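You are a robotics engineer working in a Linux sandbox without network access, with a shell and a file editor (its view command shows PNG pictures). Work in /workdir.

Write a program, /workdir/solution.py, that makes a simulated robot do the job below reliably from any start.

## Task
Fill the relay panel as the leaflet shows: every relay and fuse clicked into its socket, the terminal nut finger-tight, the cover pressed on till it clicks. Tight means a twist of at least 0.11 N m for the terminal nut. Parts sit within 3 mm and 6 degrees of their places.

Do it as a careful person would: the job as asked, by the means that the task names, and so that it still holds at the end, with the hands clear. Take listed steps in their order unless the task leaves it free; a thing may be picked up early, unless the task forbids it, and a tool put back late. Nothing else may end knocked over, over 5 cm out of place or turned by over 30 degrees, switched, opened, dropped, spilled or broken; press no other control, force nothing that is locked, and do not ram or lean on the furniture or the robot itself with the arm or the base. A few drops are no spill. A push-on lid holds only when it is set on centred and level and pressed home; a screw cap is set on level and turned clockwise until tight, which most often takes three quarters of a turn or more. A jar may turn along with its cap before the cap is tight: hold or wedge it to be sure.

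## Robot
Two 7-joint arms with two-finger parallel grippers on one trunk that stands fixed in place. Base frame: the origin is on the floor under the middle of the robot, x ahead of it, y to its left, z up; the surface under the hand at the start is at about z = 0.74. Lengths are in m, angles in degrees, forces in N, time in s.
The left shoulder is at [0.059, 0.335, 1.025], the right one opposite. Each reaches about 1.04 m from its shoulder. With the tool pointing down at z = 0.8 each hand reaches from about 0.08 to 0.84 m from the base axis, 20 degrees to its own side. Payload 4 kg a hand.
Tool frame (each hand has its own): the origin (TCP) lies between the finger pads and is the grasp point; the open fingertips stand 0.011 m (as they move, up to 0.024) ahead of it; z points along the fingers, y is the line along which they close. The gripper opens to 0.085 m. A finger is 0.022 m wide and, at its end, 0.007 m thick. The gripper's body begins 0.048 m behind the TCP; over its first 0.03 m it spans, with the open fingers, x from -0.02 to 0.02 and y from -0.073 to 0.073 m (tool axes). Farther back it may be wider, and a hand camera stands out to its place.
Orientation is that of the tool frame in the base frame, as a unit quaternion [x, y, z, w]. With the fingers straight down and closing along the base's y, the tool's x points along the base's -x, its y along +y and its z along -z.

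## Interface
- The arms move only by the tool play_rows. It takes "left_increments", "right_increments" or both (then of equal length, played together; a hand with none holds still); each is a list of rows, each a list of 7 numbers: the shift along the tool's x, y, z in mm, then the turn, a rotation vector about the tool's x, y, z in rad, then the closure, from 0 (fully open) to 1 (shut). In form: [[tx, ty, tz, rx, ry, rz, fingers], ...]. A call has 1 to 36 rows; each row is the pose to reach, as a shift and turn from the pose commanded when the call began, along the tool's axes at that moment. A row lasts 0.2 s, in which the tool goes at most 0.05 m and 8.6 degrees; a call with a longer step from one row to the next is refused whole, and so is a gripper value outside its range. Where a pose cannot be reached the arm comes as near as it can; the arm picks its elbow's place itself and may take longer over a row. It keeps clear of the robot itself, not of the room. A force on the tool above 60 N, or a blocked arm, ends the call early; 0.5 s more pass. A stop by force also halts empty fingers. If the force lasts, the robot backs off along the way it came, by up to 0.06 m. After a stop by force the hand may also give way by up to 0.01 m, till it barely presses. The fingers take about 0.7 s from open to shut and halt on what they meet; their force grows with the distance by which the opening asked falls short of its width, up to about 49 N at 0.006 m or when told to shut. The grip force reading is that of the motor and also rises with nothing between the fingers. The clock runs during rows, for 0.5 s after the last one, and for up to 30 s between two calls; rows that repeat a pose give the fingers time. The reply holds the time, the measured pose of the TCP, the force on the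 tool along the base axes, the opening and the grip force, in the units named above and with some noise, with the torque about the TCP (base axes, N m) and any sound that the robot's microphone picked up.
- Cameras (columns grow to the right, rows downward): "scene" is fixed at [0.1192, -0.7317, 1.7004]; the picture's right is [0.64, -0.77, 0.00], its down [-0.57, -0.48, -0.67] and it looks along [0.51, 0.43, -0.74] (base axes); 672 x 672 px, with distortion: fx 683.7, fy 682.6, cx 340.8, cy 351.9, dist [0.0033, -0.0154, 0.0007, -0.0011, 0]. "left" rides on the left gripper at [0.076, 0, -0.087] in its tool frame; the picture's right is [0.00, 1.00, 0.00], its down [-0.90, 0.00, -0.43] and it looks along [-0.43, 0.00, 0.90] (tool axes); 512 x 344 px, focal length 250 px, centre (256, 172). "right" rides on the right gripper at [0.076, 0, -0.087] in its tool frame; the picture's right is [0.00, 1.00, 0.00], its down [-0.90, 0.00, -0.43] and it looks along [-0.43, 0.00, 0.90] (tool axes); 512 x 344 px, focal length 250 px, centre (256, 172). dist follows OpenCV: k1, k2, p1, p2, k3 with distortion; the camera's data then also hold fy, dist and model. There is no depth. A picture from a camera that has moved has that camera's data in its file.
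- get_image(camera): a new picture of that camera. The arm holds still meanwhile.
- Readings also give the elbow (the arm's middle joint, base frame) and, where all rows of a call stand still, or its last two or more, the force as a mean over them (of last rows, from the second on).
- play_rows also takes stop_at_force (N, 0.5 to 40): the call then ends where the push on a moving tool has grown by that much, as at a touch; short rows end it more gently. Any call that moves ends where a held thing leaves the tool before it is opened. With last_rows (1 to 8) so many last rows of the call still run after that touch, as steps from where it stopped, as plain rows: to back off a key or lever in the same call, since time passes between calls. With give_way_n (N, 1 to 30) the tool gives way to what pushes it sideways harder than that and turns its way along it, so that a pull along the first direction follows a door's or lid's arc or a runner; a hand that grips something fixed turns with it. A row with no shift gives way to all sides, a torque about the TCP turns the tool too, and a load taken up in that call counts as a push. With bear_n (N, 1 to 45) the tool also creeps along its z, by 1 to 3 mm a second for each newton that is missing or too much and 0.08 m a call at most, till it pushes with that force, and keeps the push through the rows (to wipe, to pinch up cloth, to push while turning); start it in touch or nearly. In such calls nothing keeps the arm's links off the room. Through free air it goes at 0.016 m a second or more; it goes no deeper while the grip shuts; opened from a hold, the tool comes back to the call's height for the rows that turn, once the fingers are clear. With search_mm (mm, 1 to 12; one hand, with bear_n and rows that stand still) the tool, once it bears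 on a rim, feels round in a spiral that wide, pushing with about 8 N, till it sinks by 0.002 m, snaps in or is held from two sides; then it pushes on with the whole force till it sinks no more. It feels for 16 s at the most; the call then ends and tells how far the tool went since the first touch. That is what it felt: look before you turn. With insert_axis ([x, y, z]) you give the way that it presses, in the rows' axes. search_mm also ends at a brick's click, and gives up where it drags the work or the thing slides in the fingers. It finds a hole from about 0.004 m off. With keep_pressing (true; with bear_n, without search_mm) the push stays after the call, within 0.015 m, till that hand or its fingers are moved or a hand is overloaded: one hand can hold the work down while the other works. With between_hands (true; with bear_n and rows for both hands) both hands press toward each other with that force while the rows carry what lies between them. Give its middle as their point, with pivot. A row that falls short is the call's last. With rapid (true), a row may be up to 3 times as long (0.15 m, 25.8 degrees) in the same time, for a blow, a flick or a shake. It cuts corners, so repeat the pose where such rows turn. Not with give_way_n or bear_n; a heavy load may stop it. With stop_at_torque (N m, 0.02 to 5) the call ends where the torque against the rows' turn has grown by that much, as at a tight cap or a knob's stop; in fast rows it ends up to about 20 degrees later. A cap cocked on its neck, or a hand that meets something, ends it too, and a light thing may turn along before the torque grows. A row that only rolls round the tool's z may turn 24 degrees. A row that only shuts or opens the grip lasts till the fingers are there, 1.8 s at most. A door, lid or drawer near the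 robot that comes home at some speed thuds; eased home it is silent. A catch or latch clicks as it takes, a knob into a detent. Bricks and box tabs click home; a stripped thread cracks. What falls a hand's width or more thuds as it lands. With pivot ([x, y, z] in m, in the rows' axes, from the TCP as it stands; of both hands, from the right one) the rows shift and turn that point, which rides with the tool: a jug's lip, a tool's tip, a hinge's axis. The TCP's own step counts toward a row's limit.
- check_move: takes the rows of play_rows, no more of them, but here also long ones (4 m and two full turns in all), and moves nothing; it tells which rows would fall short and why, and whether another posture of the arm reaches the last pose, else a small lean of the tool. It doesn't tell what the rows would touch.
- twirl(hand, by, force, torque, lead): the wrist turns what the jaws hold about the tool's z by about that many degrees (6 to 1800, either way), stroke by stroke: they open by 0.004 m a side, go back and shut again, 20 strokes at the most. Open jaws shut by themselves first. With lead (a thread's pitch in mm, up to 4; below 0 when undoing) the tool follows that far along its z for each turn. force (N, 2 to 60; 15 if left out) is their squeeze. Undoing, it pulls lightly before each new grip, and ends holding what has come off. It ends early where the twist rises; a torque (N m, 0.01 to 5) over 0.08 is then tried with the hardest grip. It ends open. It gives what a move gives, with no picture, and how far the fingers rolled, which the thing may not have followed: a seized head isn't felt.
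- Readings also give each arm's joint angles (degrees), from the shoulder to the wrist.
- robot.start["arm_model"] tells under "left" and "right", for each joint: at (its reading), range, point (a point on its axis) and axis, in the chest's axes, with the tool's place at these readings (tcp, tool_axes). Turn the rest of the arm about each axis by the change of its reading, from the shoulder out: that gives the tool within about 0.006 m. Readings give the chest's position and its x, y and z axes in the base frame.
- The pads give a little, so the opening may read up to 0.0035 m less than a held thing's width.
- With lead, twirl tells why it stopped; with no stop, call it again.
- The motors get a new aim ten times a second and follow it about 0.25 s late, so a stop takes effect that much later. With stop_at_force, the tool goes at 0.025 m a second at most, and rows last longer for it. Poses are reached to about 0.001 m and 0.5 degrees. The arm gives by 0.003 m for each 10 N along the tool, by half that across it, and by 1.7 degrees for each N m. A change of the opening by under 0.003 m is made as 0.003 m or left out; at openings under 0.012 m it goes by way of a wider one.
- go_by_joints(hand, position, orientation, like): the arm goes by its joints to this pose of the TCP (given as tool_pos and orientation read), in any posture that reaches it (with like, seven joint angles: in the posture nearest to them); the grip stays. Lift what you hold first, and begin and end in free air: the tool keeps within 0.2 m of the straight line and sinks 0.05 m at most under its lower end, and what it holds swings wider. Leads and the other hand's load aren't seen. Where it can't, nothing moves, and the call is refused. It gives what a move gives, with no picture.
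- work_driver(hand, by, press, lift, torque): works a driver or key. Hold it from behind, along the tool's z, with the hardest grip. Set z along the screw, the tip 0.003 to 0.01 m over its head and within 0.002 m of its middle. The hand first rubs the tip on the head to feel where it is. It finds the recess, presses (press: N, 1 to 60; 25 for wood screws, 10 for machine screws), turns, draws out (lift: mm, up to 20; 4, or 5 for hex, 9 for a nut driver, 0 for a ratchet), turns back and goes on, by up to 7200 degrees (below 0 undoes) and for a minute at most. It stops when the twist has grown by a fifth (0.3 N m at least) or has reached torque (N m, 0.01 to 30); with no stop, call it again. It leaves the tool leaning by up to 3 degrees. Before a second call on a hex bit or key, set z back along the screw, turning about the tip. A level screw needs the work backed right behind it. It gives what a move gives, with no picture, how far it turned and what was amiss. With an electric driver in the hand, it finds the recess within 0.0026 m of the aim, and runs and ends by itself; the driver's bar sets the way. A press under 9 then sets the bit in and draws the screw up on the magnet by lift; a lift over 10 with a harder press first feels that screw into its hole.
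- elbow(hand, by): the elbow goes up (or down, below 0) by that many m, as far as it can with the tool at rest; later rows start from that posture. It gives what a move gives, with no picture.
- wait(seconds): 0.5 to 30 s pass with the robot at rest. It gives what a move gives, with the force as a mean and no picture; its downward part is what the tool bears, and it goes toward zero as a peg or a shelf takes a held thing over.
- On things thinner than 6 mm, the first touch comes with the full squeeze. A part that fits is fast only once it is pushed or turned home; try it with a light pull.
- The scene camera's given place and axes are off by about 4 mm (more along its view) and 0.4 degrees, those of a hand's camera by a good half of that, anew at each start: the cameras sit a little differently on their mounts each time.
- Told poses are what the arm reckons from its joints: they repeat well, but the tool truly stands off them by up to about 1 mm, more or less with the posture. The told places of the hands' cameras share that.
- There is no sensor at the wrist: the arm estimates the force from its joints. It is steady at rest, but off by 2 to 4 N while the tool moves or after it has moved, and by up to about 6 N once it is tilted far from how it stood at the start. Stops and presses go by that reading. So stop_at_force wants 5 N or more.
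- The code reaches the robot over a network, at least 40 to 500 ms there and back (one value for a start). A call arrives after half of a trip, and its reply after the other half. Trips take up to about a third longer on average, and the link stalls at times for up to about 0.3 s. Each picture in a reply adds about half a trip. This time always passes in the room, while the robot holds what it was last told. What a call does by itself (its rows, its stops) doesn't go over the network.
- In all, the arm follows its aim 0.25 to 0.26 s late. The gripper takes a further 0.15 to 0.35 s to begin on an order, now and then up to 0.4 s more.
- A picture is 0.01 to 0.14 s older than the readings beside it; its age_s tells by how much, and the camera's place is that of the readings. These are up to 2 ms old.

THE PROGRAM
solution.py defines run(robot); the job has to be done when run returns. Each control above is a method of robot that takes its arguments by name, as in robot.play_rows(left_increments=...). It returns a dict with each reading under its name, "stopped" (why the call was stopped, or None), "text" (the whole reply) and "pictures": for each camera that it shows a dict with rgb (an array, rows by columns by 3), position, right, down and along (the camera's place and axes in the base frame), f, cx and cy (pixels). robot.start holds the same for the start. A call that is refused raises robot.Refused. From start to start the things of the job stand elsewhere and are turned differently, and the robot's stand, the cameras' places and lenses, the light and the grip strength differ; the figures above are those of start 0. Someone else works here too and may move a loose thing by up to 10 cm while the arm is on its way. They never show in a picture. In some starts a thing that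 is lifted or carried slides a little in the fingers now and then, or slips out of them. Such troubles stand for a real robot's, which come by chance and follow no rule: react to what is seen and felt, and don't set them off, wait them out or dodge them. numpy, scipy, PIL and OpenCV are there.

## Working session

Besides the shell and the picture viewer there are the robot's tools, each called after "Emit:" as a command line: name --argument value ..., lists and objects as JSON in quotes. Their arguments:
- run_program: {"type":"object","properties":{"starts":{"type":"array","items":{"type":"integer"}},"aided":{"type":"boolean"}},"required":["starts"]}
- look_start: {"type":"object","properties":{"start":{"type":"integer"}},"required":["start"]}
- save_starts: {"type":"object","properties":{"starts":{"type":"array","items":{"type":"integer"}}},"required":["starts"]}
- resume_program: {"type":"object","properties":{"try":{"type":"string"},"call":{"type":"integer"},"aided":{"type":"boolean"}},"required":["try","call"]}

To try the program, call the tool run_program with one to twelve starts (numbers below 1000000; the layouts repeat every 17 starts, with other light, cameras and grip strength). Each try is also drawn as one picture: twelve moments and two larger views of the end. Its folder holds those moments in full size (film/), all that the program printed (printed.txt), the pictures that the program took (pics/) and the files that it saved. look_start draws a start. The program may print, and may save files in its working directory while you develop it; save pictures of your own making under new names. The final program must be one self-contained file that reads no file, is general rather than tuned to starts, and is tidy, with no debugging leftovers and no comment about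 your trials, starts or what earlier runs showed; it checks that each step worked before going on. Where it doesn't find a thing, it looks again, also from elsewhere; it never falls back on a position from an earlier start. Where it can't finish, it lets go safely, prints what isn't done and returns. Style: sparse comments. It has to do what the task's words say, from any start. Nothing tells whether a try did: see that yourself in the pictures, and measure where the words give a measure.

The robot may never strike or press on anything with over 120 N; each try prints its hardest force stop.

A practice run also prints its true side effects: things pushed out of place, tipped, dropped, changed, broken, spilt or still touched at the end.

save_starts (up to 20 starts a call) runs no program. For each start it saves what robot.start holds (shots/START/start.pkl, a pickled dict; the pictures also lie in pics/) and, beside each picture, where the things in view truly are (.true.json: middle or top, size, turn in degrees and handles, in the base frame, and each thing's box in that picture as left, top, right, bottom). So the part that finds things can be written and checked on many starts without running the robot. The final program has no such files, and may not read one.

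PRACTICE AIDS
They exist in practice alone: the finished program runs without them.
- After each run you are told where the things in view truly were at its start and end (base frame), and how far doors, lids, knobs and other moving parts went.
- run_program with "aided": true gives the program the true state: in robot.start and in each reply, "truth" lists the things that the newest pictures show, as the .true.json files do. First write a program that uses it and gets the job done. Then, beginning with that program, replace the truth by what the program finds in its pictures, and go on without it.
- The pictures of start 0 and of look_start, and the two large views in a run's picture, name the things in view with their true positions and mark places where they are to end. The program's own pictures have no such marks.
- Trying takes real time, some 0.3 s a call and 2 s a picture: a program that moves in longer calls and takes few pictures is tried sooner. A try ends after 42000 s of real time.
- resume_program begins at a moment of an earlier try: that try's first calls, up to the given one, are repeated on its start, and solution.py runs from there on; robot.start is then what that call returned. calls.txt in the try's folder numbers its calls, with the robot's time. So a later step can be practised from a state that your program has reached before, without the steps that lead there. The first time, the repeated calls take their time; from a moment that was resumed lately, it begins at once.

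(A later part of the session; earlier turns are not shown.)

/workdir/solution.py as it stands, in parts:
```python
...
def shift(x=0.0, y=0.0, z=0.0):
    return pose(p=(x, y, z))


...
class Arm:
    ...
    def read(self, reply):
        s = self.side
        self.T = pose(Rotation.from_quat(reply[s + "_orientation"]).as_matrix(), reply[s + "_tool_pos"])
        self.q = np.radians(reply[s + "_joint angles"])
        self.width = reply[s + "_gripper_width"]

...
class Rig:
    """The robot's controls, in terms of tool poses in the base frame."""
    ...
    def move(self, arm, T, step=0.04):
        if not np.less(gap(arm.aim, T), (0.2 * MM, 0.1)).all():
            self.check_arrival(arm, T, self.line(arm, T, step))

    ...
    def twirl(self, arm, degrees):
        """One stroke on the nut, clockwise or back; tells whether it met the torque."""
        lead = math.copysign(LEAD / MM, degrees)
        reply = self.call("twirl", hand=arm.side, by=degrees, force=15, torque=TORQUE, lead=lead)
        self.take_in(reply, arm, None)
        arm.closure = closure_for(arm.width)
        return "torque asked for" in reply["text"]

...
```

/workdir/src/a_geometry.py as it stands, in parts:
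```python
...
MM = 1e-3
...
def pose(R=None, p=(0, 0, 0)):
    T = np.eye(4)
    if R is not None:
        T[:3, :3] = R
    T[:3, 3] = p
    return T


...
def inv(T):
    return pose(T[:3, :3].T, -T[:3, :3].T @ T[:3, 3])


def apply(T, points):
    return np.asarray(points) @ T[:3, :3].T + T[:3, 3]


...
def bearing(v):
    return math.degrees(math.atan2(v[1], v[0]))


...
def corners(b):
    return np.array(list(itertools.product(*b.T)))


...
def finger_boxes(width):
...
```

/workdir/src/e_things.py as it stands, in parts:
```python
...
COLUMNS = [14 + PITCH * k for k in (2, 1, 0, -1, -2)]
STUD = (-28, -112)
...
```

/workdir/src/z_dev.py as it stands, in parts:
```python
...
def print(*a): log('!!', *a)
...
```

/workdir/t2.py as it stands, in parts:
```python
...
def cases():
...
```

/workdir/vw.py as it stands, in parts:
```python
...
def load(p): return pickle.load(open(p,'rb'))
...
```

```bash
cd /workdir; cat src/h_job.py; cat src/z_dev.py; cat show.sh rep.sh dev.py; ls runs | tail -70
```

```text
# ---------------------------------------------------------------- moving and looking

class Worker:
    def __init__(self, robot):
        self.rig, self.bench = Rig(robot), Bench()
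        self.random = np.random.default_rng(1)
        self.empty_panel = []

    def solids(self, arm, but=None):
        """All that an arm has to keep clear of, the other hand included."""
        other = self.rig.other(arm)
        load = [(other.T @ other.load.T, other.load.kind.boxes)] if other.load else []
        return self.bench.solids(but, [hand(other.T, other.width), *load])

    def take_way(self, arm, T):
        """Goes to a pose by the lowest way that is clear; False if there is none."""
        rig, solids = self.rig, self.solids(arm)
        near = np.less(gap(arm.aim, T), (0.2, 25)).all() and arm.solve(T, arm.q) is not None
        if near and is_clear(solids, arm, straight(arm.aim, T)):
            with suppress(Refusal):
                rig.move(arm, T)
                return True
        goal = arm.solve(T)
        if goal is None:
            raise Trouble(f"a pose is out of the {arm.side} arm's reach")
        for height in (0, 0.84, 0.87, 0.9, 0.93, 0.97, 1.02, 1.09):
            start, end = raised(arm.aim, height), raised(T, height)
            q0, q1 = arm.solve(start, arm.q) if height else arm.q, arm.solve(end, goal)
            path = q0 is not None and q1 is not None and joint_path(arm, q0, q1)
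            if path and is_clear(solids, arm, straight(arm.aim, start) + path + straight(end, T)):
                self.note(height=height) if height > 0.88 and arm.load else None  # dev
                try:
                    rig.move(arm, start)
                    rig.swing(arm, end, q1)
                except Refusal:
                    continue
                rig.move(arm, T)
                return True
        self.note(detour=np.round(T[:3, 3], 2))  # dev
        return False

    def travel(self, arm, T):
        """Goes to a pose, if need be by way of the free room on the arm's own side."""
        if self.take_way(arm, T):
            return
        for yaw, height in itertools.product((0, 90, -90), (0.88, 1.0) if arm.load else (1.0,)):
            via = downward((0.44, arm.sign * 0.25, height), bearing(T[:3, 0]) + yaw)
            if arm.solve(via) is not None and self.take_way(arm, via) and self.take_way(arm, T):
                return
        raise Trouble(f"the {arm.side} arm finds no clear way")

    def park(self, arm):
        place = np.array([0.29, arm.sign * 0.48, 1.02])
        if np.linalg.norm(arm.T[:3, 3] - place) > 0.03:
            q = arm.solve(downward(place, 0))
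            q[6] = np.clip(0, arm.q[6] - 1, arm.q[6] + 1)
            self.travel(arm, arm.forward(q)[0])

    def go(self, arm, T):
        self.park(self.rig.other(arm))
        self.travel(arm, T)

    def develop(self, arm, shot):
        picture, hands = shot
        view = View(picture, arm.camera)
        for T, boxes in hands:
            view.block(T, boxes)
        return view

    def look(self, arm, but=None):
        view = self.develop(arm, self.rig.shoot(arm))
        self.bench.block_out([view], but)
        return view

    def look_around(self, arm, hover, point, width, but=None, **spread):
        """Views of a point from several sides; the hand ends at the hover pose."""
        views = []
        self.park(self.rig.other(arm))
        for T in viewpoints(arm, hover, point, self.solids(arm), width, **spread):
            self.travel(arm, T)
            self.rig.grip(arm, width)
            views.append(self.look(arm, but))
        return views

    def survey(self):
        """Looks over the whole table with both hands' cameras, from other places each time."""
        rig, bench, views = self.rig, self.bench, []
        offset = self.random.uniform(-1, 1, 3) * (0.04, 0.05, 0.02) * (rig.arms[0].camera is not None)
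        for arm in rig.arms[::-1]:
            shots = []
            rig.grip(arm, OPEN)
            for T in survey_poses(arm):
                if arm.solve(shift(*offset) @ T) is not None:
                    self.go(arm, shift(*offset) @ T)
                    shots.append(rig.shoot(arm))
            arm.camera = arm.camera or Camera(table_colour([picture for picture, _ in shots]))
            views += [self.develop(arm, shot) for shot in shots]
        bench.find_fixtures(views, [arm.camera for arm in rig.arms])
        bench.loose = []
        bench.discover(views)
        if not self.empty_panel:
            self.picture_panel()

    def picture_panel(self):
        """Takes views of the panel while it is empty, to compare later ones with."""
        arms = sorted(self.rig.arms, key=lambda arm: np.linalg.norm(arm.shoulder - self.bench.panel[:3, 3]))
        views = {}
        for arm in arms:
            for k, T in enumerate(panel_poses(arm, self.bench.panel)):
                if k not in views and arm.solve(T) is not None and self.bench.solids().admit(T, OPEN, 0.015, 0.012):
                    self.go(arm, T)
                    views[k] = arm, T, self.look(arm)
        self.empty_panel = list(views.values())

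    def search_panel(self):
        """Looks on the panel for the dull relays that are missing."""
        if any(colour in DULL for _, colour in self.bench.missing()):
            views = []
            for arm, T, earlier in self.empty_panel:
                self.go(arm, T)
                self.rig.grip(arm, OPEN)
                views.append(self.look(arm))
                views[-1].compare(earlier, 36 * MM)
            self.bench.discover(views)
            self.bench.discover_fallen(views)

    def search_near(self, point):
        """Looks for missing parts around a point."""
        arm = min(self.rig.arms, key=lambda arm: np.linalg.norm(arm.shoulder - point))
        point = np.array([np.clip(point[0], 0.38, 0.72), np.clip(point[1], -0.55, 0.55), TABLE])
        away = (point - arm.shoulder) * (1, 1, 0)
        over = point + 0.17 * UP - unit(away) * max(0.0, np.linalg.norm(away) - 0.66)
        for yaw in (0, -90 * arm.sign):
            missing = self.bench.missing()
            views = self.look_around(arm, downward(over, yaw), point, OPEN, count=3, scale=1.5)
            self.bench.discover(views)
            if self.bench.missing() != missing:
                return

    def search_cover(self, lost):
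        """Looks for the cover under the place where it was last, however it may lie there."""
        for arm in self.rig.arms:
            self.rig.grip(arm, 0.04)
            self.rig.line(arm, raised(arm.aim, 1.0))
        arm = min(self.rig.arms, key=lambda arm: np.linalg.norm(arm.shoulder - lost.at))
        hover = downward(np.r_[lost.at[:2] - self.random.uniform((0.06, -0.03), (0.12, 0.03)), 0.98], 180)
        cover = fit_cover(self.look_around(arm, hover, lost.at - 0.04 * UP, 0.04, count=3, scale=1.5), lost.T)
        self.note(cover=cover.at, quality=cover.quality, tilt=angle(cover.T[:3, 2], UP))  # dev
        self.bench.cover = cover if cover.quality > 0.3 else None

    def look_at_load(self, arm, holder):
        """A view by an arm's camera, placed in the frame of the tool that holds a load."""
        view = self.look(arm)
        view.told = inv(holder.T) @ view.told
        return view

    def measure_load(self, arm, views, spread):
        """Measures how the load sits; a change no larger than the pictures' own error counts half."""
        part = arm.load
        T, part.quality = fit_load(views, part, spread)
        if np.less(gap(part.T, T), (4 * MM / spread[0], 9 / spread[0])).all():
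            T = part.T @ twist(untwist(inv(part.T) @ T) / 2)
        T = squared(replace(part, T=T), arm.span)
        part.T = part.T if T is None else T


# ======== development tracing
import pickle, time, traceback, builtins
LIMIT = None
DROP = 0
SPILL = 0
STICK = 0
PROBE = 0
class Stop(BaseException): pass
class Recorder:
    def __init__(s, robot):
        s.r, s.start, s.Refused, s.log, s.truth, s.clock = robot, robot.start, robot.Refused, [], {}, 0.0
        s.last = None
    def __getattr__(s, name):
        def call(**kw):
            try: r = getattr(s.r, name)(**kw)
            except s.Refused as x:
                s.log.append((name, kw, str(x))); log('REFUSED', name, str(x)[:150]); raise
            k = dict(r); k['pictures'] = {c: {a: b for a, b in p.items() if a != 'rgb'} for c, p in (r.get('pictures') or {}).items()}
            s.log.append((name, kw, k)); s.clock = r.get('clock', s.clock)
            if name == 'twirl' and 'stopped' in r['text']: log('  .', r['text'].splitlines()[-3:])
            if name == 'get_image': s.last = r.get('truth')
            heard = [l for l in r['text'].splitlines() if l.startswith('heard') or 'leant' in l]
            why = (r.get('stopped') or '')
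            if (why and 'as much as was asked' not in why and 'it sank' not in why) or heard: log('  .', name, '' if 'it sank' in why else why[:110], *heard)
            return r
        return call
REC = None; LOG = None; DEPTH = [0]
def log(*a):
    LOG.write(f'{len(REC.log):4d} {REC.clock:6.1f} ' + ' ' * DEPTH[0] + ' '.join(str(x) for x in a) + '\n'); LOG.flush()
def print(*a): log('!!', *a)
def versus(part, T=None):
    T = part.T if T is None else T
    c = apply(T, [0, 0, {RELAY: .007, FUSE: .0055, NUT: .0095, COVER: .0385}[part.kind]])
    ts = [t for t in REC.last or [] if part.kind.name in t['name'] and (part.kind in (NUT, COVER) or part.colour in t['name'])]
    out = f'{part.name} at {np.round(c, 3)} q{part.quality:.2f} tilt{angle(T[:3, 2], UP):.0f}'
    if ts:
        t = min(ts, key=lambda t: np.linalg.norm(c - t['centre'])); out += f" err {np.round((c - t['centre']) * 1e3, 1)} t{t.get('tilt')}"
    return out
def traced(cls, name, before=None, after=None):
    f = getattr(cls, name)
    def g(self, *a, **k):
        if before: log(name, before(self, *a, **k))
        DEPTH[0] += 1
        try: r = f(self, *a, **k)
        finally: DEPTH[0] -= 1
        if after and (text := after(self, r, *a, **k)): log(name, '->', text)
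        return r
    setattr(cls, name, g)
def gtext(g, part): return g and f'{g.arm.side} {g.purpose} c{g.cost:.1f} w{g.width * 1e3:.0f} o{g.opening * 1e3:.0f} lean{angle((part.T @ g.F)[:3, 2], -UP):.0f}' + ('' if g.pull is None else f' pull{np.round(g.pull * 1e3)}')
CASES = []
def fields(p): return p.kind.name, p.colour, p.T.copy()
def trace():
    shoot, develop, measure, update = Rig.shoot, Worker.develop, Worker.measure_load, Bench.update
    def shoot2(s, arm):
        r = shoot(s, arm); r[0]['index'] = len(REC.log); return r
    def develop2(s, arm, shot):
        v = develop(s, arm, shot); v.index = shot[0]['index']; return v
    def measure2(s, arm, views, *a, **k):
        c = dict(tag='load', spread=a[0], views=[v.index for v in views], side=arm.side, before=fields(arm.load), span=arm.span); CASES.append(c)
        r = measure(s, arm, views, *a, **k); c['after'] = fields(arm.load); return r
    def update2(s, views, around):
        c = dict(tag='update', views=[v.index for v in views], around=around, before=[fields(p) for p in s.loose], fixtures=s.fixtures()); CASES.append(c)
        r = update(s, views, around); c['after'] = [fields(p) for p in s.loose]; return r
    Rig.shoot, Worker.develop, Worker.measure_load, Bench.update = shoot2, develop2, measure2, update2
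    Worker.note = lambda s, **k: log('note', *(f'{a}={np.round(b, 4)}' for a, b in k.items()))
    traced(Worker, 'survey', lambda s: '', lambda s, r: f'missing {[(k.name, c) for k, c in s.bench.missing().elements()]}')
    traced(Worker, 'search_near', lambda s, p: np.round(p, 3), lambda s, r, p: f'missing {[(k.name, c) for k, c in s.bench.missing().elements()]}')
    traced(Worker, 'measure_load', None, lambda s, r, arm, *a, **k: versus(arm.load, arm.T @ arm.load.T) + f' in hand {np.round(arm.load.at * 1e3, 1)} {angle(arm.load.T[:3, 2], -UP):.1f}')
    traced(Job, 'plan', None, lambda s, g, part, seat: f'{versus(part)} {gtext(g, part)}')
    traced(Job, 'pick', lambda s, p, g, seat: p.name)
    traced(Job, 'close_on', None, lambda s, r, arm, *a, **k: f'{arm.width * 1e3:.1f} F{arm.force}')
    for n in ('hand_over', 'lay_down', 'examine', 'insert', 'screw_on', 'press_on'): traced(Job, n, lambda s, arm, *a: arm.side)
    def lined(s, T, arm, place):
        CASES.append(dict(tag='hover', views=[max(i + 1 for i, e in enumerate(REC.log) if e[0] == 'get_image')], side=arm.side, before=fields(arm.load), span=arm.span, fixtures=s.bench.fixtures(), place=place))
        s.T_seat = T; return f'correction {np.round((T[:3, 3] - arm.aim[:3, 3] + [0, 0, .05]) * 1e3, 1)}'
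    traced(Job, 'line_up', None, lined)
    traced(Rig, 'feel', None, lambda s, r, arm, T, *a: r > .0012 and a[-1:] != (40,) and f'short {r * 1e3:.1f} {np.round((arm.T[:3, 3] - T[:3, 3]) * 1e3, 1)}')
    for n in ('wiggle_in', 'shove'): traced(Rig, n, None, lambda s, r, arm, *a, **k: f'off {np.round((arm.T[:3, 3] - JOB.T_seat[:3, 3]) * 1e3, 1)} F{arm.force}')
    traced(Job, 'fetch_cover', lambda s, seat: s.bench.cover and versus(s.bench.cover), lambda s, r, seat: s.bench.cover and versus(s.bench.cover))
    def fit0(s, kind, colour, *a):
        if LIMIT is not None and len(s.bench.seated) >= LIMIT: raise Stop()
        return f'==== {colour} {kind.name}'
    traced(Job, 'fit', fit0)
    fc = fit_cover
    def fit_cover2(views, start):
        r = fc(views, start); CASES.append(dict(tag='cover', views=[v.index for v in views], start=start, after=fields(r), fixtures=JOB.bench.fixtures())); return r
    globals()['fit_cover'] = fit_cover2
    press = Job.press_on; left = [DROP]
    def press2(s, arm, place):
        if not left[0]: return press(s, arm, place)
        left[0] -= 1; rng = np.random.default_rng(int(abs(s.rig.robot.start['right_tool_pos'][0]) * 1e4) + left[0] + len(REC.log))
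        T = shift(z=.065) @ seating(arm, inv(arm.load.T), arm.span, s.bench.panel @ place, s.bench.solids()); A = raised(arm.aim, T[2, 3])
        f = rng.uniform(.25, 1); v = untwist(inv(A) @ T); log('TEST DROP at', round(f, 2))
        s.go(arm, A @ twist(v * max(0, f - .15))); P = between(arm.aim, A @ twist(v * f), .02)
        s.rig.play(arm, P + P[-1:] * 2, [1.0] * max(0, len(P) - 2) + [closure_for(.019)] * min(len(P) + 2, 4)); s.rig.grip(arm, 0)
        raise Trouble('test drop left it in the fingers')
    Job.press_on = press2
    traced(Worker, 'search_panel', None, lambda s, r: any(s.bench.blends_in(p) for p in s.bench.loose) and [versus(p) for p in s.bench.loose if s.bench.blends_in(p)])
    line_up = Job.line_up; done = set(); rng = np.random.default_rng(int(abs(REC.start['right_tool_pos'][0]) * 1e4) + SPILL)
    chosen = {int(rng.choice([1, 3])), int(rng.choice([0, 2, 4])), *rng.choice(range(5, 16), SPILL, False).tolist()} if SPILL else ()
    def line_up2(s, arm, place):
        n = len(s.bench.seated)
        if n not in chosen or n in done or arm.load.kind is COVER: return line_up(s, arm, place)
        done.add(n); part = arm.load; b = s.bench
        for _ in range(30):
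            at = shift(*rng.uniform(-.025, .025, 2), .0) @ place @ turn('z', rng.uniform(-15, 15))
            T = seating(arm, inv(part.T), arm.span, b.panel @ shift(z=.045) @ at, b.solids())
            if T is not None: break
        log('TEST SPILL', part.name); s.go(arm, T); s.rig.play(arm, [arm.aim], [closure_for(arm.width + .004)]); s.rig.grip(arm, 0)
        raise Trouble('test spill left it in the fingers')
    Job.line_up = line_up2
    traced(Job, 'press_top', None, lambda s, r, arm, part, *a: f'{part.name} {r * 1e3:.1f}')
    wiggle, shove, holds = Rig.wiggle_in, Rig.shove, Rig.holds_fast; fake = [0]; stuck = set()
    def wiggle2(s, arm):
        n = len(JOB.bench.seated); fake[0] = 0
        if STICK and n in (1, 3, 6, 12) and n not in stuck:
            stuck.add(n); fake[0] = 1; log('TEST STICK')
            s.play(arm, [arm.aim] * 5, bear_n=8, search_mm=4, insert_axis=(-arm.aim[2, :3]).tolist()); fake[0] = not s.clicked() and arm.T[2, 3] - JOB.T_seat[2, 3] < .007; return
        wiggle(s, arm)
        if PROBE and s.clicked() and n < 15 and n not in stuck:
            inward = unit((arm.shoulder - arm.aim[:3, 3]) * (1, 1, 0)); side = np.cross(UP, inward); B = np.array([inward, side, UP]); Fs = []
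            for v in (-20 * UP, 3 * inward, 2 * side, 20 * UP - 3 * inward - 2 * side):
                v = inv(arm.aim)[:3, :3] @ v
                r = REC.play_rows(**{arm.side + '_increments': [[*(v * f).tolist(), 0, 0, 0, arm.closure] for f in (.5, 1, 1, 1)]}); Fs.append(B @ r[arm.side + '_contact_force'])
            log('PROBE', arm.side, round(np.linalg.norm((arm.shoulder - arm.aim[:3, 3])[:2]), 2), round(angle(arm.aim[:3, 2], -UP)), *np.round([Fs[0] - Fs[3], Fs[1] - Fs[0], Fs[2] - Fs[1]], 1).ravel())
    def holds2(s, arm):
        r = holds(s, arm) if not fake[0] else True
        fake[0] = 0; return r
    Rig.wiggle_in, Rig.holds_fast, Rig.shove = wiggle2, holds2, lambda s, arm: s.feel(arm, shift(z=-.02) @ arm.aim, MM, 5) if fake[0] else shove(s, arm)
JOB = None
def final_look():
    arm = JOB.rig.arms[1]; JOB.travel(arm, downward(JOB.bench.panel[:3, 3] + (-.08, 0, .33), 0)); JOB.look(arm)
    log('END', JOB.bench.panel[:2, 3].round(4), [(t['centre'], t['yaw'], t['tilt']) for t in REC.last or [] if 'cover' in t['name'] or 'nut' in t['name']])
def run(robot, path='log.txt'):
    global REC, LOG, JOB
    REC, LOG, t0 = Recorder(robot), open(path, 'w'), time.time()
    trace(); JOB = Job(REC)
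    try: JOB.work(); final_look()
    except Stop: pass
    except Exception: log(traceback.format_exc()); builtins.print(traceback.format_exc()[-400:])
    finally:
        if path == 'log.txt': pickle.dump((robot.start, REC.log), open('record.pkl', 'wb'))
        pickle.dump(dict(cases=CASES, cams={a.side: a.camera and vars(a.camera) for a in JOB.rig.arms}, panel=JOB.bench.panel), open(path.replace('log.txt', 'cases.pkl'), 'wb'))
    builtins.print(f'seated {len(JOB.bench.seated)} clock {REC.clock:.0f} real {time.time() - t0:.0f} cpu {time.process_time():.0f}')
show () 
{ 
    awk -v a=$2 -v b=$3 '$1>=a && $1<=b' runs/${RUN:-022}_start$1/log.txt | grep -v 'heard\|search_near \[' | sed 's/^ *//; s/ [0-9.]* */ /; s/Setback: //' | cut -c1-${4:-150}
}
for d in runs/$1_start*; do echo "--- $d"; grep -E '!!|press_top|survey ->|search_near ->|lay_down|examine|END|rror|pull\[|left the tool|leant|TEST|search_panel' $d/log.txt | grep -v 'survey -> missing \[\]' | sed 's/^ *//; s/ [0-9.]* */ /; s/Setback: //' | cut -c1-${2:-130} | uniq -f1 -c | sed 's/^ *1 //; s/^ *\([0-9]*\) \([0-9]* \)/\1x \2/' | head -${3:-14}; done
import glob, pickle, time, sys
from vw import sheet, crop, load
exec(''.join(open(f).read() for f in sorted(glob.glob('/workdir/src/[a-y]_*.py'))))
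np.set_printoptions(suppress=True,linewidth=200,precision=3); cv2.setNumThreads(1)
def mkviews(S,grey=None):
    if grey is None: grey={c:Camera(table_colour([p for p in S if p['cam']==c])) for c in SIDES}
    V=[]
    for p in S:
        v=View(p,grey[p['cam']]); v.raw=p['rgb']; v.cam=p['cam']
        for side in SIDES:
            v.block(p['T'][side],[grown(b,MM) for b in finger_boxes(p['width'][side])]+(HAND_BOXES[:1] if side==p['cam'] else HAND_BOXES))
        V.append(v)
    return V
def truths(S):
    out={}
    for p in S:
        for t in p['truth'] or []:
            out[(t['name'],*np.round(t['centre'][:2],2))]=t
    o=[]
    for t in out.values():
        if not any(u['name']==t['name'] and np.linalg.norm(np.subtract(u['centre'],t['centre']))<.006 for u in o): o.append(t)
    return o
def drawshape(v,shape,T,r=None,s=None,col=(0,255,255),im=None):
    P=apply(T,shape.points); eye=apply(inv(T),v.eye)[None]
    vis=((eye@shape.one.T>(shape.one*shape.points).sum(1))|(eye@shape.two.T>(shape.two*shape.points).sum(1)))[0]
    vis[shape.wire]=~hidden(shape.points[shape.wire],eye,shape.core)[0]
    c,d=v.project(apply(T,shape.middle))
    if r is None: c,r,s=np.array([256,172.]),np.array([256,172]),s or 1
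    else: r=r*v.f/d; s=s/(2*r)
    if im is None: im=crop(v.raw,c,r,s*1.0001)
    for p,a,l in zip(P[vis],shape.along[vis]@T[:3,:3].T,shape.length[vis]):
        U,d=v.project(np.array([p-a*l*.25,p+a*l*.25]))
        if d.min()<.02: continue
        U=np.clip((U-c+r)*s*16,-1e6,1e6).astype(int)
        cv2.line(im,tuple(U[0]),tuple(U[1]),col,1,cv2.LINE_AA,4)
    return im
def tname(t): return ('red',NUT) if 'nut' in t['name'] else (t['name'].split()[0],RELAY if 'relay' in t['name'] else FUSE)
def tparts(S): return [t for t in truths(S) if not any(k in t['name'] for k in('cover','leaf','holder'))]
def tcentre(p): return apply(p.T,[0,0,{RELAY:.007,FUSE:.0055,NUT:.0095,COVER:.0385}[p.kind]])

KIND={k.name:k for k in (RELAY,FUSE,NUT,COVER)}
def mkpart(f): return Part(KIND[f[0]],f[1],f[2].copy())
class Run:
    def __init__(s,name):
        s.d='/workdir/runs/'+name; s.start,s.L=load(s.d+'/record.pkl'); c=load(s.d+'/cases.pkl'); s.cases=c['cases']; s.panel=c['panel']
        s.cams={k:Camera(**v) for k,v in c['cams'].items()}
    def state(s,i):
        r=next(e[2] for e in s.L[i-1::-1] if e[0]!='get_image' and not isinstance(e[2],str))
        return {h:(pose(Rotation.from_quat(r[h+'_orientation']).as_matrix(),r[h+'_tool_pos']),r[h+'_gripper_width']) for h in SIDES}
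    def rgb(s,i):
        P=sorted(glob.glob(s.d+'/pics/*.png'),key=lambda f:int(f.split('/')[-1].split('_')[0]))[3:]
        return cv2.imread(P[sum(e[0]=='get_image' for e in s.L[:i])-1])[...,::-1].copy()
    def view(s,i,holder=None,fixtures=(),grow=MM):
        _,kw,r=s.L[i-1]; c=kw['camera']; p=dict(r['pictures'][c],rgb=s.rgb(i)); v=View(p,s.cams[c]); v.raw=p['rgb']; v.truth=r.get('truth'); v.cam=c; v.hands=st=s.state(i)
        for h in SIDES: v.block(st[h][0],[grown(b,grow) for b in finger_boxes(st[h][1])]+HAND_BOXES[:1 if h==c else None])
        for T,b in fixtures: v.block(T,b)
        if holder: v.told=inv(st[holder][0])@v.told
        return v
def truth_of(views,part,T):
    c=tcentre(replace(part,T=T))
    ts=[t for v in views for t in v.truth or [] if part.kind.name in t['name'] and (part.kind in (NUT,COVER) or part.colour in t['name'])]
    t=min(ts[::-1],key=lambda t:np.linalg.norm(c-t['centre'])) if ts else None
    return t
def mkbench(R,c,key='after'):
    b=Bench(); b.panel=R.panel; b.fixtures=lambda but=None:list(c['fixtures']); b.loose=[mkpart(f) for f in c[key]]; return b
def case_before(R,i,tag='update'): return [c for c in R.cases if c['tag']==tag and c['views'][-1]<=i][-1]
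def arms_of(R): return [Arm(R.start,s) for s in SIDES]
019_start3
019_start4
019_start6
019_start7
019_start9
020_start1
020_start13
020_start15
020_start16
020_start33
020_start50
021_start14
021_start15
021_start16
021_start3
021_start5
021_start7
021_start8
021_start9
022_start0
022_start11
022_start13
022_start16
022_start2
022_start8
022_start9
023_start11
023_start13
023_start16
023_start3
023_start6
023_start9
024_start11
024_start13
024_start14
024_start2
024_start5
024_start9
025_start102
025_start103
025_start104
025_start105
025_start106
025_start107
025_start108
025_start109
025_start110
025_start111
025_start112
025_start113
026_start106
026_start107
026_start108
026_start114
026_start115
026_start116
026_start117
026_start118
027_start1003
027_start131
027_start132
027_start133
027_start134
027_start135
027_start151
027_start2041
027_start344
027_start5005
027_start516
027_start77777
```

```bash
cd /workdir; cat > t.py <<'E'
from dev import *
import sys
for d in ['runs/026_start106','runs/024_start2','runs/026_start108']:
    start,L=load(d+'/record.pkl'); P=load(d+'/cases.pkl')['panel']
    tw=[i for i,e in enumerate(L) if e[0]=='twirl']
    side=L[tw[0]][1]['hand']
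    print(d,side,len(tw))
    for i in list(range(tw[0]-4,tw[0]+5))+list(range(tw[-1]-5,tw[-1]+3)):
        e=L[i]
        if e[0]=='get_image': continue
        r=e[2]
        T=inv(P)@pose(Rotation.from_quat(r[side+'_orientation']).as_matrix(),r[side+'_tool_pos'])
        print(i+1,e[0][:5],np.round(T[:3,3]*1e3-(*STUD,0),1),round(bearing(T[:3,1]),1),round(r[side+'_gripper_width']*1e3,1),np.array(r[side+'_contact_force']),np.array(r[side+'_wrist_torque']), (r['text'].splitlines()[-1][:110] if e[0]=='twirl' else ''))
E
OMP_NUM_THREADS=1 python t.py; grep -n "def tip\|def finger_boxes\|def finger_points" -A14 src/a_geometry.py
```

```text
runs/026_start106 right 50
852 play_ [ 0.2  0.3 98.8] -157.7 20.3 [-2.2 -0.9  2.3] [ 0.07 -0.31  0.15] 
853 play_ [ 0.3  0.3 90.3] -157.7 20.3 [ 2.6 -0.6  1.9] [0.01 0.37 0.19] 
854 play_ [ 0.7  0.9 84.1] -157.7 20.3 [-1.  -0.5  1.7] [ 0.26 -0.23  0.17] 
855 twirl [ 2.1  0.8 82.7] 157.4 31.2 [-1.2 -3.5 -0.3] [ 0.32 -0.27  0.31] strokes: 1
856 play_ [ 0.2  0.3 84.4] -157.6 31.5 [-1.2 -2.2  1.9] [ 0.15 -0.09 -0.02] 
857 twirl [ 1.   1.1 84.9] 157.1 31.2 [-1.5 -2.1 -0.3] [ 0.07 -0.25  0.18] strokes: 1
858 play_ [ 1.3  0.4 83.5] -157.5 31.2 [-0.1 -1.6  1.8] [-0.13 -0.03  0.05] 
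859 twirl [ 1.8  2.5 84.3] 157.7 31.5 [ 1.1 -0.1  2.6] [ 0.09 -0.06 -0.02] strokes: 1
948 play_ [-0.5  0.4 77.3] -157.6 31.5 [-0.9 -1.2  1.2] [ 0.1  -0.14  0.25] 
949 twirl [ 1.4  0.9 77.5] 157.6 31.2 [ 0.  -1.9  0.6] [0.19 0.04 0.13] strokes: 1
950 play_ [ 0.4  0.4 76.5] -158.0 31.2 [ 0.2 -1.1  1. ] [0.06 0.21 0.12] 
951 twirl [ 0.7  0.6 76.6] -158.8 31.5 [-1.2 -0.8 -0.9] [ 0.17 -0.19  0.2 ] stopped: the twist at the wrist rose to the torque asked for
952 play_ [ 0.9  0.5 76.7] -157.8 31.5 [-1.  -1.2 -0.1] [ 0.12 -0.03  0.13] 
953 twirl [ 1.4 -0.2 78. ] -160.1 31.2 [ 0.6 -1.2  1.2] [0.06 0.3  0.08] stopped: the twist at the wrist rose to the torque asked for
954 play_ [  1.1  -0.3 107.6] -160.1 31.5 [-1.4 -1.1  0.5] [ 0.11 -0.18  0.04] 
955 play_ [ -0.    0.4 125.4] -157.4 31.2 [-0.1  0.3  1.6] [-0.13  0.    0.02] 
runs/024_start2 right 50
1480 play_ [ 0.2  0.5 99.1] -157.4 20.4 [-1.6  0.8  0.8] [-0.22 -0.29 -0.09] 
1481 play_ [-0.1  0.5 89. ] -157.3 20.4 [-1.6  1.   0.6] [-0.26 -0.22  0.14] 
1482 play_ [ 0.5  0.7 83.3] -157.4 20.4 [-0.6  0.9  1.5] [-0.1  -0.4   0.19] 
1483 twirl [ 0.5  0.2 82.8] 157.4 31.6 [-2.  -0.9  0.6] [-0.41 -0.24 -0.15] strokes: 1
1484 play_ [ 1.2  0.1 83.6] -157.1 31.6 [ 0.  -0.8 -0.8] [-0.33 -0.09 -0.13] 
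1485 twirl [ 0.8  0.5 83.7] 157.9 31.6 [-1.1 -2.7  1.2] [-0.21 -0.3  -0.02] strokes: 1
1486 play_ [ 1.5  0.3 83.2] -157.6 31.6 [ 0.  -1.9  2. ] [-0.17 -0.29 -0.17] 
1487 twirl [ 1.   1.5 82. ] 157.6 31.2 [ 0.7 -0.9 -2.3] [-0.53 -0.48 -0.06] strokes: 1
1576 play_ [ 0.5  0.7 75.9] -157.1 31.6 [-1.6  0.  -0.2] [-0.47 -0.43  0.02] 
1577 twirl [ 1.1  0.6 75.7] 157.8 31.6 [-1.6  1.3 -0.9] [-0.31 -0.5   0.1 ] strokes: 1
1578 play_ [ 0.7  0.6 76.2] -157.4 31.6 [-2.  -0.8 -0.4] [ 0.   -0.43 -0.01] 
1579 twirl [ 0.5  0.9 76.2] -158.4 31.6 [-2.7  0.   1.1] [ 0.01 -0.68 -0.09] stopped: the twist at the wrist rose to the torque asked for
1580 play_ [ 0.6  0.6 76.1] -157.5 31.6 [-2.3  0.   1. ] [ 0.03 -0.74 -0.06] 
1581 twirl [ 0.5  0.9 76.2] -158.2 31.6 [-1.2  1.   0.6] [-0.37 -0.2   0.  ] stopped: the twist at the wrist rose to the torque asked for
1582 play_ [ -0.    1.5 105.8] -158.2 31.6 [-1.8  1.3  0.2] [-0.2  -0.36 -0.14] 
1583 play_ [ -0.7   0.2 126.2] -157.8 31.6 [-2.5  0.6  0.8] [-0.05 -0.55 -0.16] 
runs/026_start108 right 49
890 play_ [-0.3  0.1 97.9] -157.5 20.5 [ 0.4  0.1 -1.4] [0.21 0.   0.36] 
891 play_ [-0.2  0.2 89.4] -157.5 20.5 [ 1.5 -0.1 -0.4] [0.34 0.14 0.32] 
892 play_ [ 0.   1.  83.6] -157.5 20.5 [1.5 0.8 1.1] [0.32 0.39 0.19] 
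893 twirl [ 0.2  0.7 83.4] 157.6 31.7 [ 0.7 -1.2  0.4] [ 0.28 -0.06  0.19] strokes: 1
894 play_ [-0.5  0.9 83.2] -157.3 31.7 [ 1.9 -0.8 -0.7] [0.31 0.24 0.21] 
895 twirl [ 0.2  1.1 83.1] 157.6 31.7 [ 0.9 -3.  -1.3] [0.5  0.15 0.2 ] strokes: 1
896 play_ [ 0.1  0.9 83.4] -157.8 31.7 [ 2.4  0.1 -1.7] [0.34 0.34 0.15] 
897 twirl [ 0.1  0.9 83.3] 157.5 31.7 [ 1.  -0.4 -0.9] [ 0.19 -0.08  0.26] strokes: 1
984 play_ [ 0.7  1.  76.1] -157.3 31.7 [ 0.9 -1.1 -2.4] [0.41 0.14 0.39] 
985 twirl [ 0.2  1.3 75.8] 157.8 31.7 [ 1.8 -1.7 -0.6] [0.39 0.29 0.19] strokes: 1
986 play_ [ 0.   1.  76.2] -157.8 31.7 [ 0.9  0.3 -0.4] [0.17 0.08 0.29] 
987 twirl [ 0.7  1.1 75.9] -175.8 31.7 [ 0.4 -0.3 -1.7] [0.34 0.06 0.11] stopped: the twist at the wrist rose to the torque asked for
988 play_ [ 0.2  1.1 76.2] -157.5 31.7 [ 0.6 -0.3 -1. ] [0.41 0.21 0.23] 
989 twirl [ 0.3  0.6 75.8] -158.8 31.7 [ 0.8 -2.1 -1.5] [0.6  0.07 0.3 ] stopped: the twist at the wrist rose to the torque asked for
990 play_ [  0.6   1.1 106.8] -158.8 31.7 [ 0.3 -1.  -1.6] [0.38 0.18 0.08] 
991 play_ [ -0.2   0.3 125.4] -157.8 31.7 [ 0.6 -1.1 -0.7] [ 0.37 -0.02  0.2 ] 
147:def tip(width):
148-    """How far the fingertips stand ahead of the TCP at this opening."""
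149-    return math.sqrt(0.0570 ** 2 - (width / 2 - 0.005) ** 2) - 0.0326
150-
151-
152:def finger_boxes(width):
153-    w, t = width / 2 / MM, tip(width) / MM
154-    out = []
155-    for s in (-1, 1):
156-        out += [box(11, (s * w, s * (w + 7)), (t - 38, t)),
157-                box(7.5, (s * w, s * (w + 13.5)), (t - 40, t - 6)),
158-                box(15, (s * w, s * (w + 16)), (t - 50, t - 37)),
159-                box(19.5, (s * 0.7 * w, s * (w + 33)), (t - 72, t - 43))]
160-    return out
```

```bash
cd /workdir; cat > t.py <<'E'
from dev import *
import sys
for d in sorted(sum((glob.glob(f'runs/{r}_start*') for r in sys.argv[1:]),[])):
    start,L=load(d+'/record.pkl'); P=load(d+'/cases.pkl')['panel']
    tw=[i for i,e in enumerate(L) if e[0]=='twirl']
    if not tw: continue
    side=L[tw[0]][1]['hand']; out=[]
    for x in (-47,-8):
        seat=apply(P,np.array([x,COLUMNS[4],48])*MM); seen=[]
        for i,e in enumerate(L):
            if e[0]=='get_image':
                for t in e[2].get('truth') or []:
                    if 'fuse' in t['name'] and np.linalg.norm(t['centre']-seat)<.005: seen.append((i,t))
        b=[t for i,t in seen if i<tw[0]]; a=[t for i,t in seen if i>tw[-1]]
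        out.append((a[-1]['tilt'] if a else None))
    Ts=[inv(P)@pose(Rotation.from_quat(L[i][2][side+'_orientation']).as_matrix(),L[i][2][side+'_tool_pos']) for i in tw]
    y=np.array([T[1,3]*1e3-STUD[1] for T in Ts]); x=np.array([T[0,3]*1e3-STUD[0] for T in Ts])
    cl=[]
    for T,i in zip(Ts,tw):
        pts=apply(T,np.vstack([corners(b) for b in finger_boxes(L[i][2][side+'_gripper_width'])[0::4]]))
        pts=pts[pts[:,2]<.07]; cl.append(-92.6-pts[:,1].max()*1e3)
    cl=np.array(cl)
    print(d[5:],side,len(tw),'tilt',out,'y %.1f max %.1f x %.1f'%(y.mean(),y.max(),x.mean()),'clear mean %.1f min %.1f at'%(cl.mean(),cl.min()),cl.argmin(),'lean',np.round(np.degrees(Ts[5][:2,2]),1))
E
OMP_NUM_THREADS=1 python t.py 024 026
```

```text
024_start11 right 50 tilt [0, 0] y 0.0 max 0.6 x 0.2 clear mean 0.5 min -0.1 at 35 lean [ 0.2 -0. ]
024_start14 right 50 tilt [1, 1] y 0.0 max 2.2 x 0.1 clear mean 0.6 min -1.6 at 2 lean [-0.  -0.2]
024_start2 right 50 tilt [3, 0] y 0.8 max 2.9 x 0.7 clear mean -0.3 min -2.3 at 16 lean [-0.3 -0.4]
024_start5 left 50 tilt [0, 0] y -1.0 max -0.1 x 0.3 clear mean 1.6 min 0.6 at 24 lean [ 0.  -0.3]
024_start9 right 49 tilt [0, 0] y -0.4 max 0.5 x -0.0 clear mean 1.0 min 0.1 at 15 lean [ 0.1 -0.1]
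026_start106 right 50 tilt [4, 1] y 1.2 max 3.1 x 1.4 clear mean -0.7 min -2.5 at 46 lean [0.3 0. ]
026_start107 right 49 tilt [0, 0] y -0.1 max 0.4 x 0.2 clear mean 0.8 min 0.1 at 45 lean [-0.1  0.2]
026_start108 right 49 tilt [0, 0] y 1.0 max 1.6 x 0.2 clear mean -0.4 min -0.9 at 15 lean [-0.2  0. ]
026_start114 right 49 tilt [1, 0] y -0.3 max 0.4 x -0.2 clear mean 0.8 min 0.0 at 7 lean [-0.4  0.2]
026_start115 right 49 tilt [3, 1] y 0.4 max 2.4 x 0.5 clear mean 0.3 min -1.9 at 4 lean [-0.1 -0.2]
026_start116 right 49 tilt [0, 0] y -0.3 max 0.6 x 0.8 clear mean 1.0 min -0.1 at 3 lean [ 0.4 -0.3]
026_start117 right 49 tilt [0, 0] y -0.3 max 0.5 x 0.2 clear mean 1.1 min 0.0 at 26 lean [ 0.5 -0.1]
026_start118 right 50 tilt [0, 0] y -1.1 max 0.4 x -0.1 clear mean 1.7 min 0.1 at 0 lean [-0.6  0.1]
```

```bash
cd /workdir; cat > t1.py <<'E'
from dev import *
import sys
for d in ['runs/026_start106','runs/024_start2','runs/026_start115','runs/024_start14','runs/026_start108']:
    start,L=load(d+'/record.pkl'); P=load(d+'/cases.pkl')['panel']
    tw=[i for i,e in enumerate(L) if e[0]=='twirl']
    side=L[tw[0]][1]['hand']
    f=lambda i:(inv(P)@pose(Rotation.from_quat(L[i][2][side+'_orientation']).as_matrix(),L[i][2][side+'_tool_pos']))[:3,3]*1e3-(*STUD,0)
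    print(d,side,'panel',P[:2,3].round(2),round(bearing(P[:3,0])))
    print(' y before',' '.join('%.1f'%f(i-1)[1] for i in tw[:32]))
    print(' y after ',' '.join('%.1f'%f(i)[1] for i in tw[:32]))
    print(' x before',' '.join('%.1f'%f(i-1)[0] for i in tw[:32]))
    print(' x after ',' '.join('%.1f'%f(i)[0] for i in tw[:32]))
print(L[tw[3]][2]['text']); print(L[tw[3]+1][1]); print(L[tw[3]][2]['clock']-L[tw[3]-1][2]['clock'])
E
OMP_NUM_THREADS=1 python t1.py
```

```text
runs/026_start106 right panel [ 0.62 -0.21] 0
 y before 0.9 0.3 0.4 0.3 0.4 0.5 0.5 0.3 0.4 0.9 0.6 0.5 0.7 0.6 0.2 0.2 0.5 0.7 0.5 0.7 0.8 0.4 0.4 1.0 0.9 0.5 0.6 0.7 0.8 0.6 0.8 0.9
 y after  0.8 1.1 2.5 2.5 0.8 1.6 0.9 0.7 1.6 0.9 2.5 1.8 2.5 3.1 1.3 0.5 1.6 0.9 0.9 2.2 2.0 1.6 0.5 1.3 1.2 0.9 0.7 0.8 0.9 0.7 0.9 0.7
 x before 0.7 0.2 1.3 0.6 0.4 0.3 0.5 2.1 1.9 -0.6 1.3 1.5 1.1 0.6 0.7 0.5 0.6 1.3 0.4 0.1 0.4 0.9 1.3 1.6 1.1 0.9 1.3 1.0 1.2 0.3 1.1 0.8
 x after  2.1 1.0 1.8 1.9 2.1 1.5 1.2 0.9 2.3 0.7 1.2 1.3 2.3 1.8 1.2 1.5 1.0 1.6 1.7 2.3 1.1 1.2 0.5 1.9 1.7 0.8 0.6 0.7 0.9 1.1 1.1 0.8
runs/024_start2 right panel [ 0.62 -0.11] 0
 y before 0.7 0.1 0.3 0.2 0.0 -0.1 0.3 0.2 0.7 1.5 0.7 0.2 0.7 0.6 0.8 0.5 1.0 0.8 0.9 0.7 0.5 0.8 0.1 0.8 0.6 0.3 0.6 0.7 0.6 0.5 0.7 0.8
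 y after  0.2 0.5 1.5 1.8 -0.1 0.5 1.6 1.3 1.4 0.8 0.6 0.1 1.0 1.3 1.5 1.6 2.9 0.5 0.8 0.5 0.7 0.9 0.2 0.8 0.8 1.2 0.8 0.6 0.5 0.5 0.6 0.8
 x before 0.5 1.2 1.5 1.3 -0.0 1.1 0.9 -0.0 1.0 -0.7 1.2 1.5 0.5 0.8 0.5 1.4 -0.1 -0.3 1.2 0.6 0.2 0.2 0.9 0.9 -0.3 0.6 0.3 0.7 0.7 0.6 0.8 0.8
 x after  0.5 0.8 1.0 0.6 -0.0 0.4 0.9 1.1 1.9 0.1 0.4 1.0 0.7 1.0 0.4 0.9 1.6 0.3 0.3 1.1 1.1 0.1 0.8 1.3 0.9 1.2 1.2 0.3 1.0 -0.0 0.3 0.6
runs/026_start115 right panel [ 0.67 -0.11] 0
 y before 0.1 0.0 -0.1 -0.1 0.2 -0.1 0.1 0.0 -0.2 -0.2 -0.2 -0.1 -0.1 -0.4 -0.3 0.0 0.2 0.0 0.0 -0.1 -0.1 0.0 -0.2 0.0 0.0 0.1 -0.4 -0.3 0.2 0.2 0.8 0.0
 y after  -0.1 0.1 -0.2 0.2 2.4 0.3 -0.1 -0.3 0.3 0.0 1.4 1.4 0.3 -0.2 -0.1 0.0 1.7 -0.2 1.6 0.1 0.2 2.1 -0.2 -0.2 0.0 1.6 0.7 -0.9 1.8 1.8 1.0 0.3
 x before -0.3 0.1 -0.9 0.0 0.3 -0.6 0.5 -0.3 0.1 -0.6 0.0 -0.4 -0.3 -0.3 -0.3 -0.7 -0.1 0.5 0.0 -0.6 0.0 0.2 -0.4 0.4 -0.8 -0.1 -0.7 -0.2 0.0 0.0 -1.7 -0.5
 x after  -0.1 0.9 0.3 0.2 1.9 0.2 0.3 0.1 1.2 0.5 0.8 0.6 0.2 0.8 0.6 1.2 0.6 0.1 0.8 0.2 0.7 0.0 -0.3 0.3 0.3 1.1 0.7 0.5 1.1 1.1 0.8 0.9
runs/024_start14 right panel [ 0.62 -0.16] 0
 y before -0.1 -0.5 -0.2 -0.4 -0.5 -0.5 -0.5 -0.4 -0.4 -0.1 -0.4 -0.3 -0.4 -0.2 -0.6 -0.4 -1.3 -0.3 -0.3 -0.1 -0.5 -0.6 -0.1 -0.1 -0.6 -0.8 -0.2 0.1 -0.0 -0.1 -0.2 -0.3
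 y after  -0.2 -0.2 2.2 0.3 -0.5 1.0 -0.3 1.2 -0.1 0.6 -0.6 -0.4 -0.5 1.1 0.9 0.6 -1.2 0.1 -0.2 0.2 -0.4 -0.2 0.4 0.3 -0.3 -0.6 0.6 -0.4 0.1 -0.0 -0.2 -0.4
 x before -0.2 -0.7 -0.6 -0.2 0.2 0.3 0.3 -0.1 -0.0 0.2 0.5 -0.1 0.5 -0.0 -0.0 -0.2 0.2 -0.5 -0.1 -0.6 -0.5 -0.2 -0.6 -0.9 -0.1 -0.2 -0.5 -0.4 -0.2 0.6 -0.0 0.2
 x after  0.2 0.2 0.8 -0.4 0.2 -0.2 0.3 0.3 0.3 -0.5 0.2 -0.6 0.2 0.1 0.4 -0.3 0.1 -0.0 0.3 0.4 -0.4 0.4 0.4 0.3 -0.1 0.2 0.6 -0.2 -0.3 0.3 -0.3 0.4
runs/026_start108 right panel [ 0.62 -0.11] 0
 y before 1.0 0.9 0.9 1.0 0.8 1.1 1.1 1.1 1.0 0.9 0.7 1.0 0.6 1.2 1.2 1.1 1.1 1.4 1.2 0.8 1.4 1.2 0.6 1.0 0.2 1.1 1.6 1.1 0.9 0.9 1.3 0.8
 y after  0.7 1.1 0.9 1.0 0.7 1.0 1.2 1.0 1.1 1.1 1.2 1.0 0.6 1.1 1.2 1.6 0.8 0.9 0.9 0.8 1.4 1.4 1.1 1.0 0.3 0.9 1.5 1.1 1.2 1.2 1.3 0.7
 x before 0.0 -0.5 0.1 -0.2 0.6 -0.3 0.2 0.1 -0.3 0.0 0.5 -0.2 -0.1 0.2 0.0 -0.1 0.2 0.8 0.7 0.2 0.1 -0.4 -0.4 -0.2 0.2 0.9 0.2 -0.5 0.0 -0.8 -0.7 0.1
 x after  0.2 0.2 0.1 -0.1 0.2 0.1 -0.3 0.4 0.1 0.1 -0.2 0.2 0.0 0.4 0.4 -0.8 0.0 0.2 0.2 0.0 0.4 0.4 -0.1 -0.1 0.0 0.4 0.6 0.0 0.3 0.2 0.2 0.1
clock: 1692.6
left_tool_pos: [0.2901, 0.4798, 1.0198]
left_orientation: [0.954, 0.3, 0.001, 0.002]
left_contact_force: [-0.1, 0.0, 0.7]
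left_mean force: [-0.02, -0.13, 0.52]
left_wrist_torque: [0.05, 0.08, -0.24]
left_gripper_width: 0.0496
left_grasp_force: 0.1
left_joint angles: [-58.4, -1.9, -23.8, 113.4, -1.0, 68.4, 0.1]
left_elbow: [0.046, 0.319, 1.445]
right_tool_pos: [0.5922, -0.2217, 0.8228]
right_orientation: [-0.553, 0.833, -0.003, 0.0]
right_contact_force: [1.4, -0.6, -1.8]
right_mean force: [1.61, -0.53, -1.28]
right_wrist_torque: [0.15, 0.16, 0.24]
right_gripper_width: 0.0317
right_grasp_force: 0.1
right_joint angles: [21.1, 44.9, 16.6, 83.9, -14.2, 53.1, -113.4]
right_elbow: [0.3401, -0.228, 1.321]
chest position: [-0.0001, 0.0001, 1.0249]
chest axes: [[1.0, 0.0, 0.0], [0.0, 1.0, 0.0], [0.0, 0.0, 1.0]]
fingers rolled: 45.0
strokes: 1
{'right_increments': [[-0.005287428519053228, -0.013256339998601874, -0.024951902115155633, -0.0006515791501067488, -0.00048699747374029843, -0.11287721325383714, 0.6270588235294118], [-0.0105748570380787, -0.026512679997203747, -0.049903804230311266, -0.001303158300213497, -0.0009739949474805964, -0.22575442650767422, 0.6270588235294118], [-0.015862285557131928, -0.0397690199956946, -0.07485570634535588, -0.001954737450320246, -0.0014609924212208953, -0.3386316397615114, 0.6270588235294118], [-0.02114971407615393, -0.05302535999429647, -0.09980760846040049, -0.0026063166004269933, -0.001947989894961193, -0.45150885301534854, 0.6270588235294118], [-0.026437142595182872, -0.06628169999289835, -0.12475951057555612, -0.0032578957505337435, -0.002434987368701491, -0.5643860662691857, 0.6270588235294118], [-0.03172457111423263, -0.07953803999127818, -0.14971141269071175, -0.0039094749006404915, -0.00292198484244179, -0.6772632795230229, 0.6270588235294118], [-0.0370119996332581, -0.09279437998988005, -0.17466331480575636, -0.00456105405074724, -0.0034089823161820875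, -0.7901404927768598, 0.6270588235294118]]}
6.399999999999864
```

```bash
cd /workdir; cat build.py ed.py; head -c 1500 exp.py; echo; grep -n -m3 -B3 twirl runs/027_start151/calls.txt | cut -c1-160; grep -c twirl runs/027_start151/calls.txt; grep -n -m1 -B2 twirl runs/026_start106/calls.txt | cut -c1-160;  grep -n -m1 -B2 twirl runs/026_start115/calls.txt | cut -c1-160; ls runs/027_start151
```

```text
import glob,sys,re
final='final' in sys.argv
s=''.join(open(f).read() for f in sorted(glob.glob('/workdir/src/[a-y]_*.py' if final else '/workdir/src/[a-z]_*.py')))
if final: s=''.join(l for l in s.splitlines(True) if not l.rstrip().endswith('# dev'))
for a in sys.argv[1:]:
    if '=' in a:
        k=a.split('=')[0]; s,n=re.subn(rf'(?m)^{k} = .*$',a.replace('=',' = ',1),s); assert n==1
compile(s,'solution.py','exec'); open('/workdir/solution.py','w').write(s); print(len(s.splitlines()),'lines')
def edit(f,*pairs):
    s=open(f'/workdir/src/{f}.py').read()
    for a,b in pairs:
        if isinstance(a,tuple): i=s.index(a[0]); j=s.index(a[1],i) if a[1] else len(s); s=s[:i]+b+s[j:]
        else:
            assert s.count(a)==1,(f,a,s.count(a)); s=s.replace(a,b)
    open(f'/workdir/src/{f}.py','w').write(s)
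"""python exp.py FILE: solution.py = geometry, arm, rig + FILE"""
import sys,glob
s=''.join(open(f'src/{n}.py').read() for n in ([f[4:-3] for f in sorted(glob.glob('src/[a-z]_*.py'))] if 'full' in sys.argv else ('a_geometry','b_arm','c_rig')))+'''
np.set_printoptions(suppress=True,linewidth=200,precision=2)
def show(tag,r,s='right'):
    print(tag,r['clock'],r[s+'_tool_pos'],'F',r[s+'_contact_force'],'T',r[s+'_wrist_torque'],'w',r[s+'_gripper_width'],r[s+'_grasp_force'],'q',np.round(r[s+'_joint angles']).astype(int).tolist(),[x[:160] for x in r['text'].splitlines() if not x.startswith(('left_','right_','clock','chest','right joints','left joints'))])
    return r
'''+open(sys.argv[1]).read()
open('solution.py','w').write(s)

1206-1206 2452.9 s play_rows
1207-1207 2453.9 s play_rows
1208-1208 2456.1 s play_rows
1209:1209 2461.9 s twirl
1210-1210 2463.8 s play_rows
1211:1211 2469.9 s twirl
1212-1212 2471.9 s play_rows
1213:1213 2478.0 s twirl
49
845-845 1692.0 s play_rows
846-846 1694.5 s play_rows
847:847 1700.3 s twirl
747-747 1483.2 s play_rows
748-748 1485.9 s play_rows
749:749 1491.8 s twirl
calls.txt
film
film.png
pics
printed.txt
solution.py
```

```bash
cd /workdir; cat > e1.py <<'E'
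LEAD, TORQUE = 1.25 * MM, 0.2
BIAS, RAMP = 0.0, 1
def run(robot):
    rig = Rig(robot)
    arm = min(rig.arms, key=lambda a: a.T[2, 3]); arm.closure = 1.0
    start, height = arm.aim.copy(), 7.6 * MM
    def near():
        ts = robot.get_image(camera=arm.side).get('truth') or []
        return [(t['name'][:4], np.round((np.array(t['centre']) - start[:3, 3]) * 1e3).astype(int).tolist(), t.get('tilt')) for t in ts if ('fuse' in t['name'] or 'nut' in t['name']) and np.linalg.norm(np.array(t['centre'])[:2] - start[:2, 3]) < .05]
    print(arm.side, near())
    depth, tight, k, out, last = 0.0, 0, 0, [], None
    while tight < 2 and depth < height + 3 * MM:
        b = BIAS * min(1, k / RAMP) * MM
        rig.move(arm, shift(y=-b) @ start @ shift(z=np.clip(depth, 0, height)))
        tight = tight + 1 if rig.twirl(arm, 45) else 0
        d = (arm.T[:3, 3] - start[:3, 3]) * 1e3; out.append(d)
        if d[1] + b * 1e3 > 1.2 or k % 12 == 11:
            n = near(); s = [t[2] for t in n]
            if s != last: print(k, np.round(d, 1), n)
            last = s
        depth += LEAD / 8; k += 1
    out = np.array(out)
    print('strokes', k, 'tight', tight); print('y', *np.round(out[:, 1], 1)); print('x', *np.round(out[:, 0], 1))
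    rig.move(arm, shift(z=0.03) @ arm.aim, 0.015); rig.move(arm, shift(-.0, 0, 0.04) @ arm.aim, 0.015)
    print(near())
E
python exp.py e1.py; python -c "compile(open('solution.py').read(),'s','exec')"
```

```text
(no output)
```

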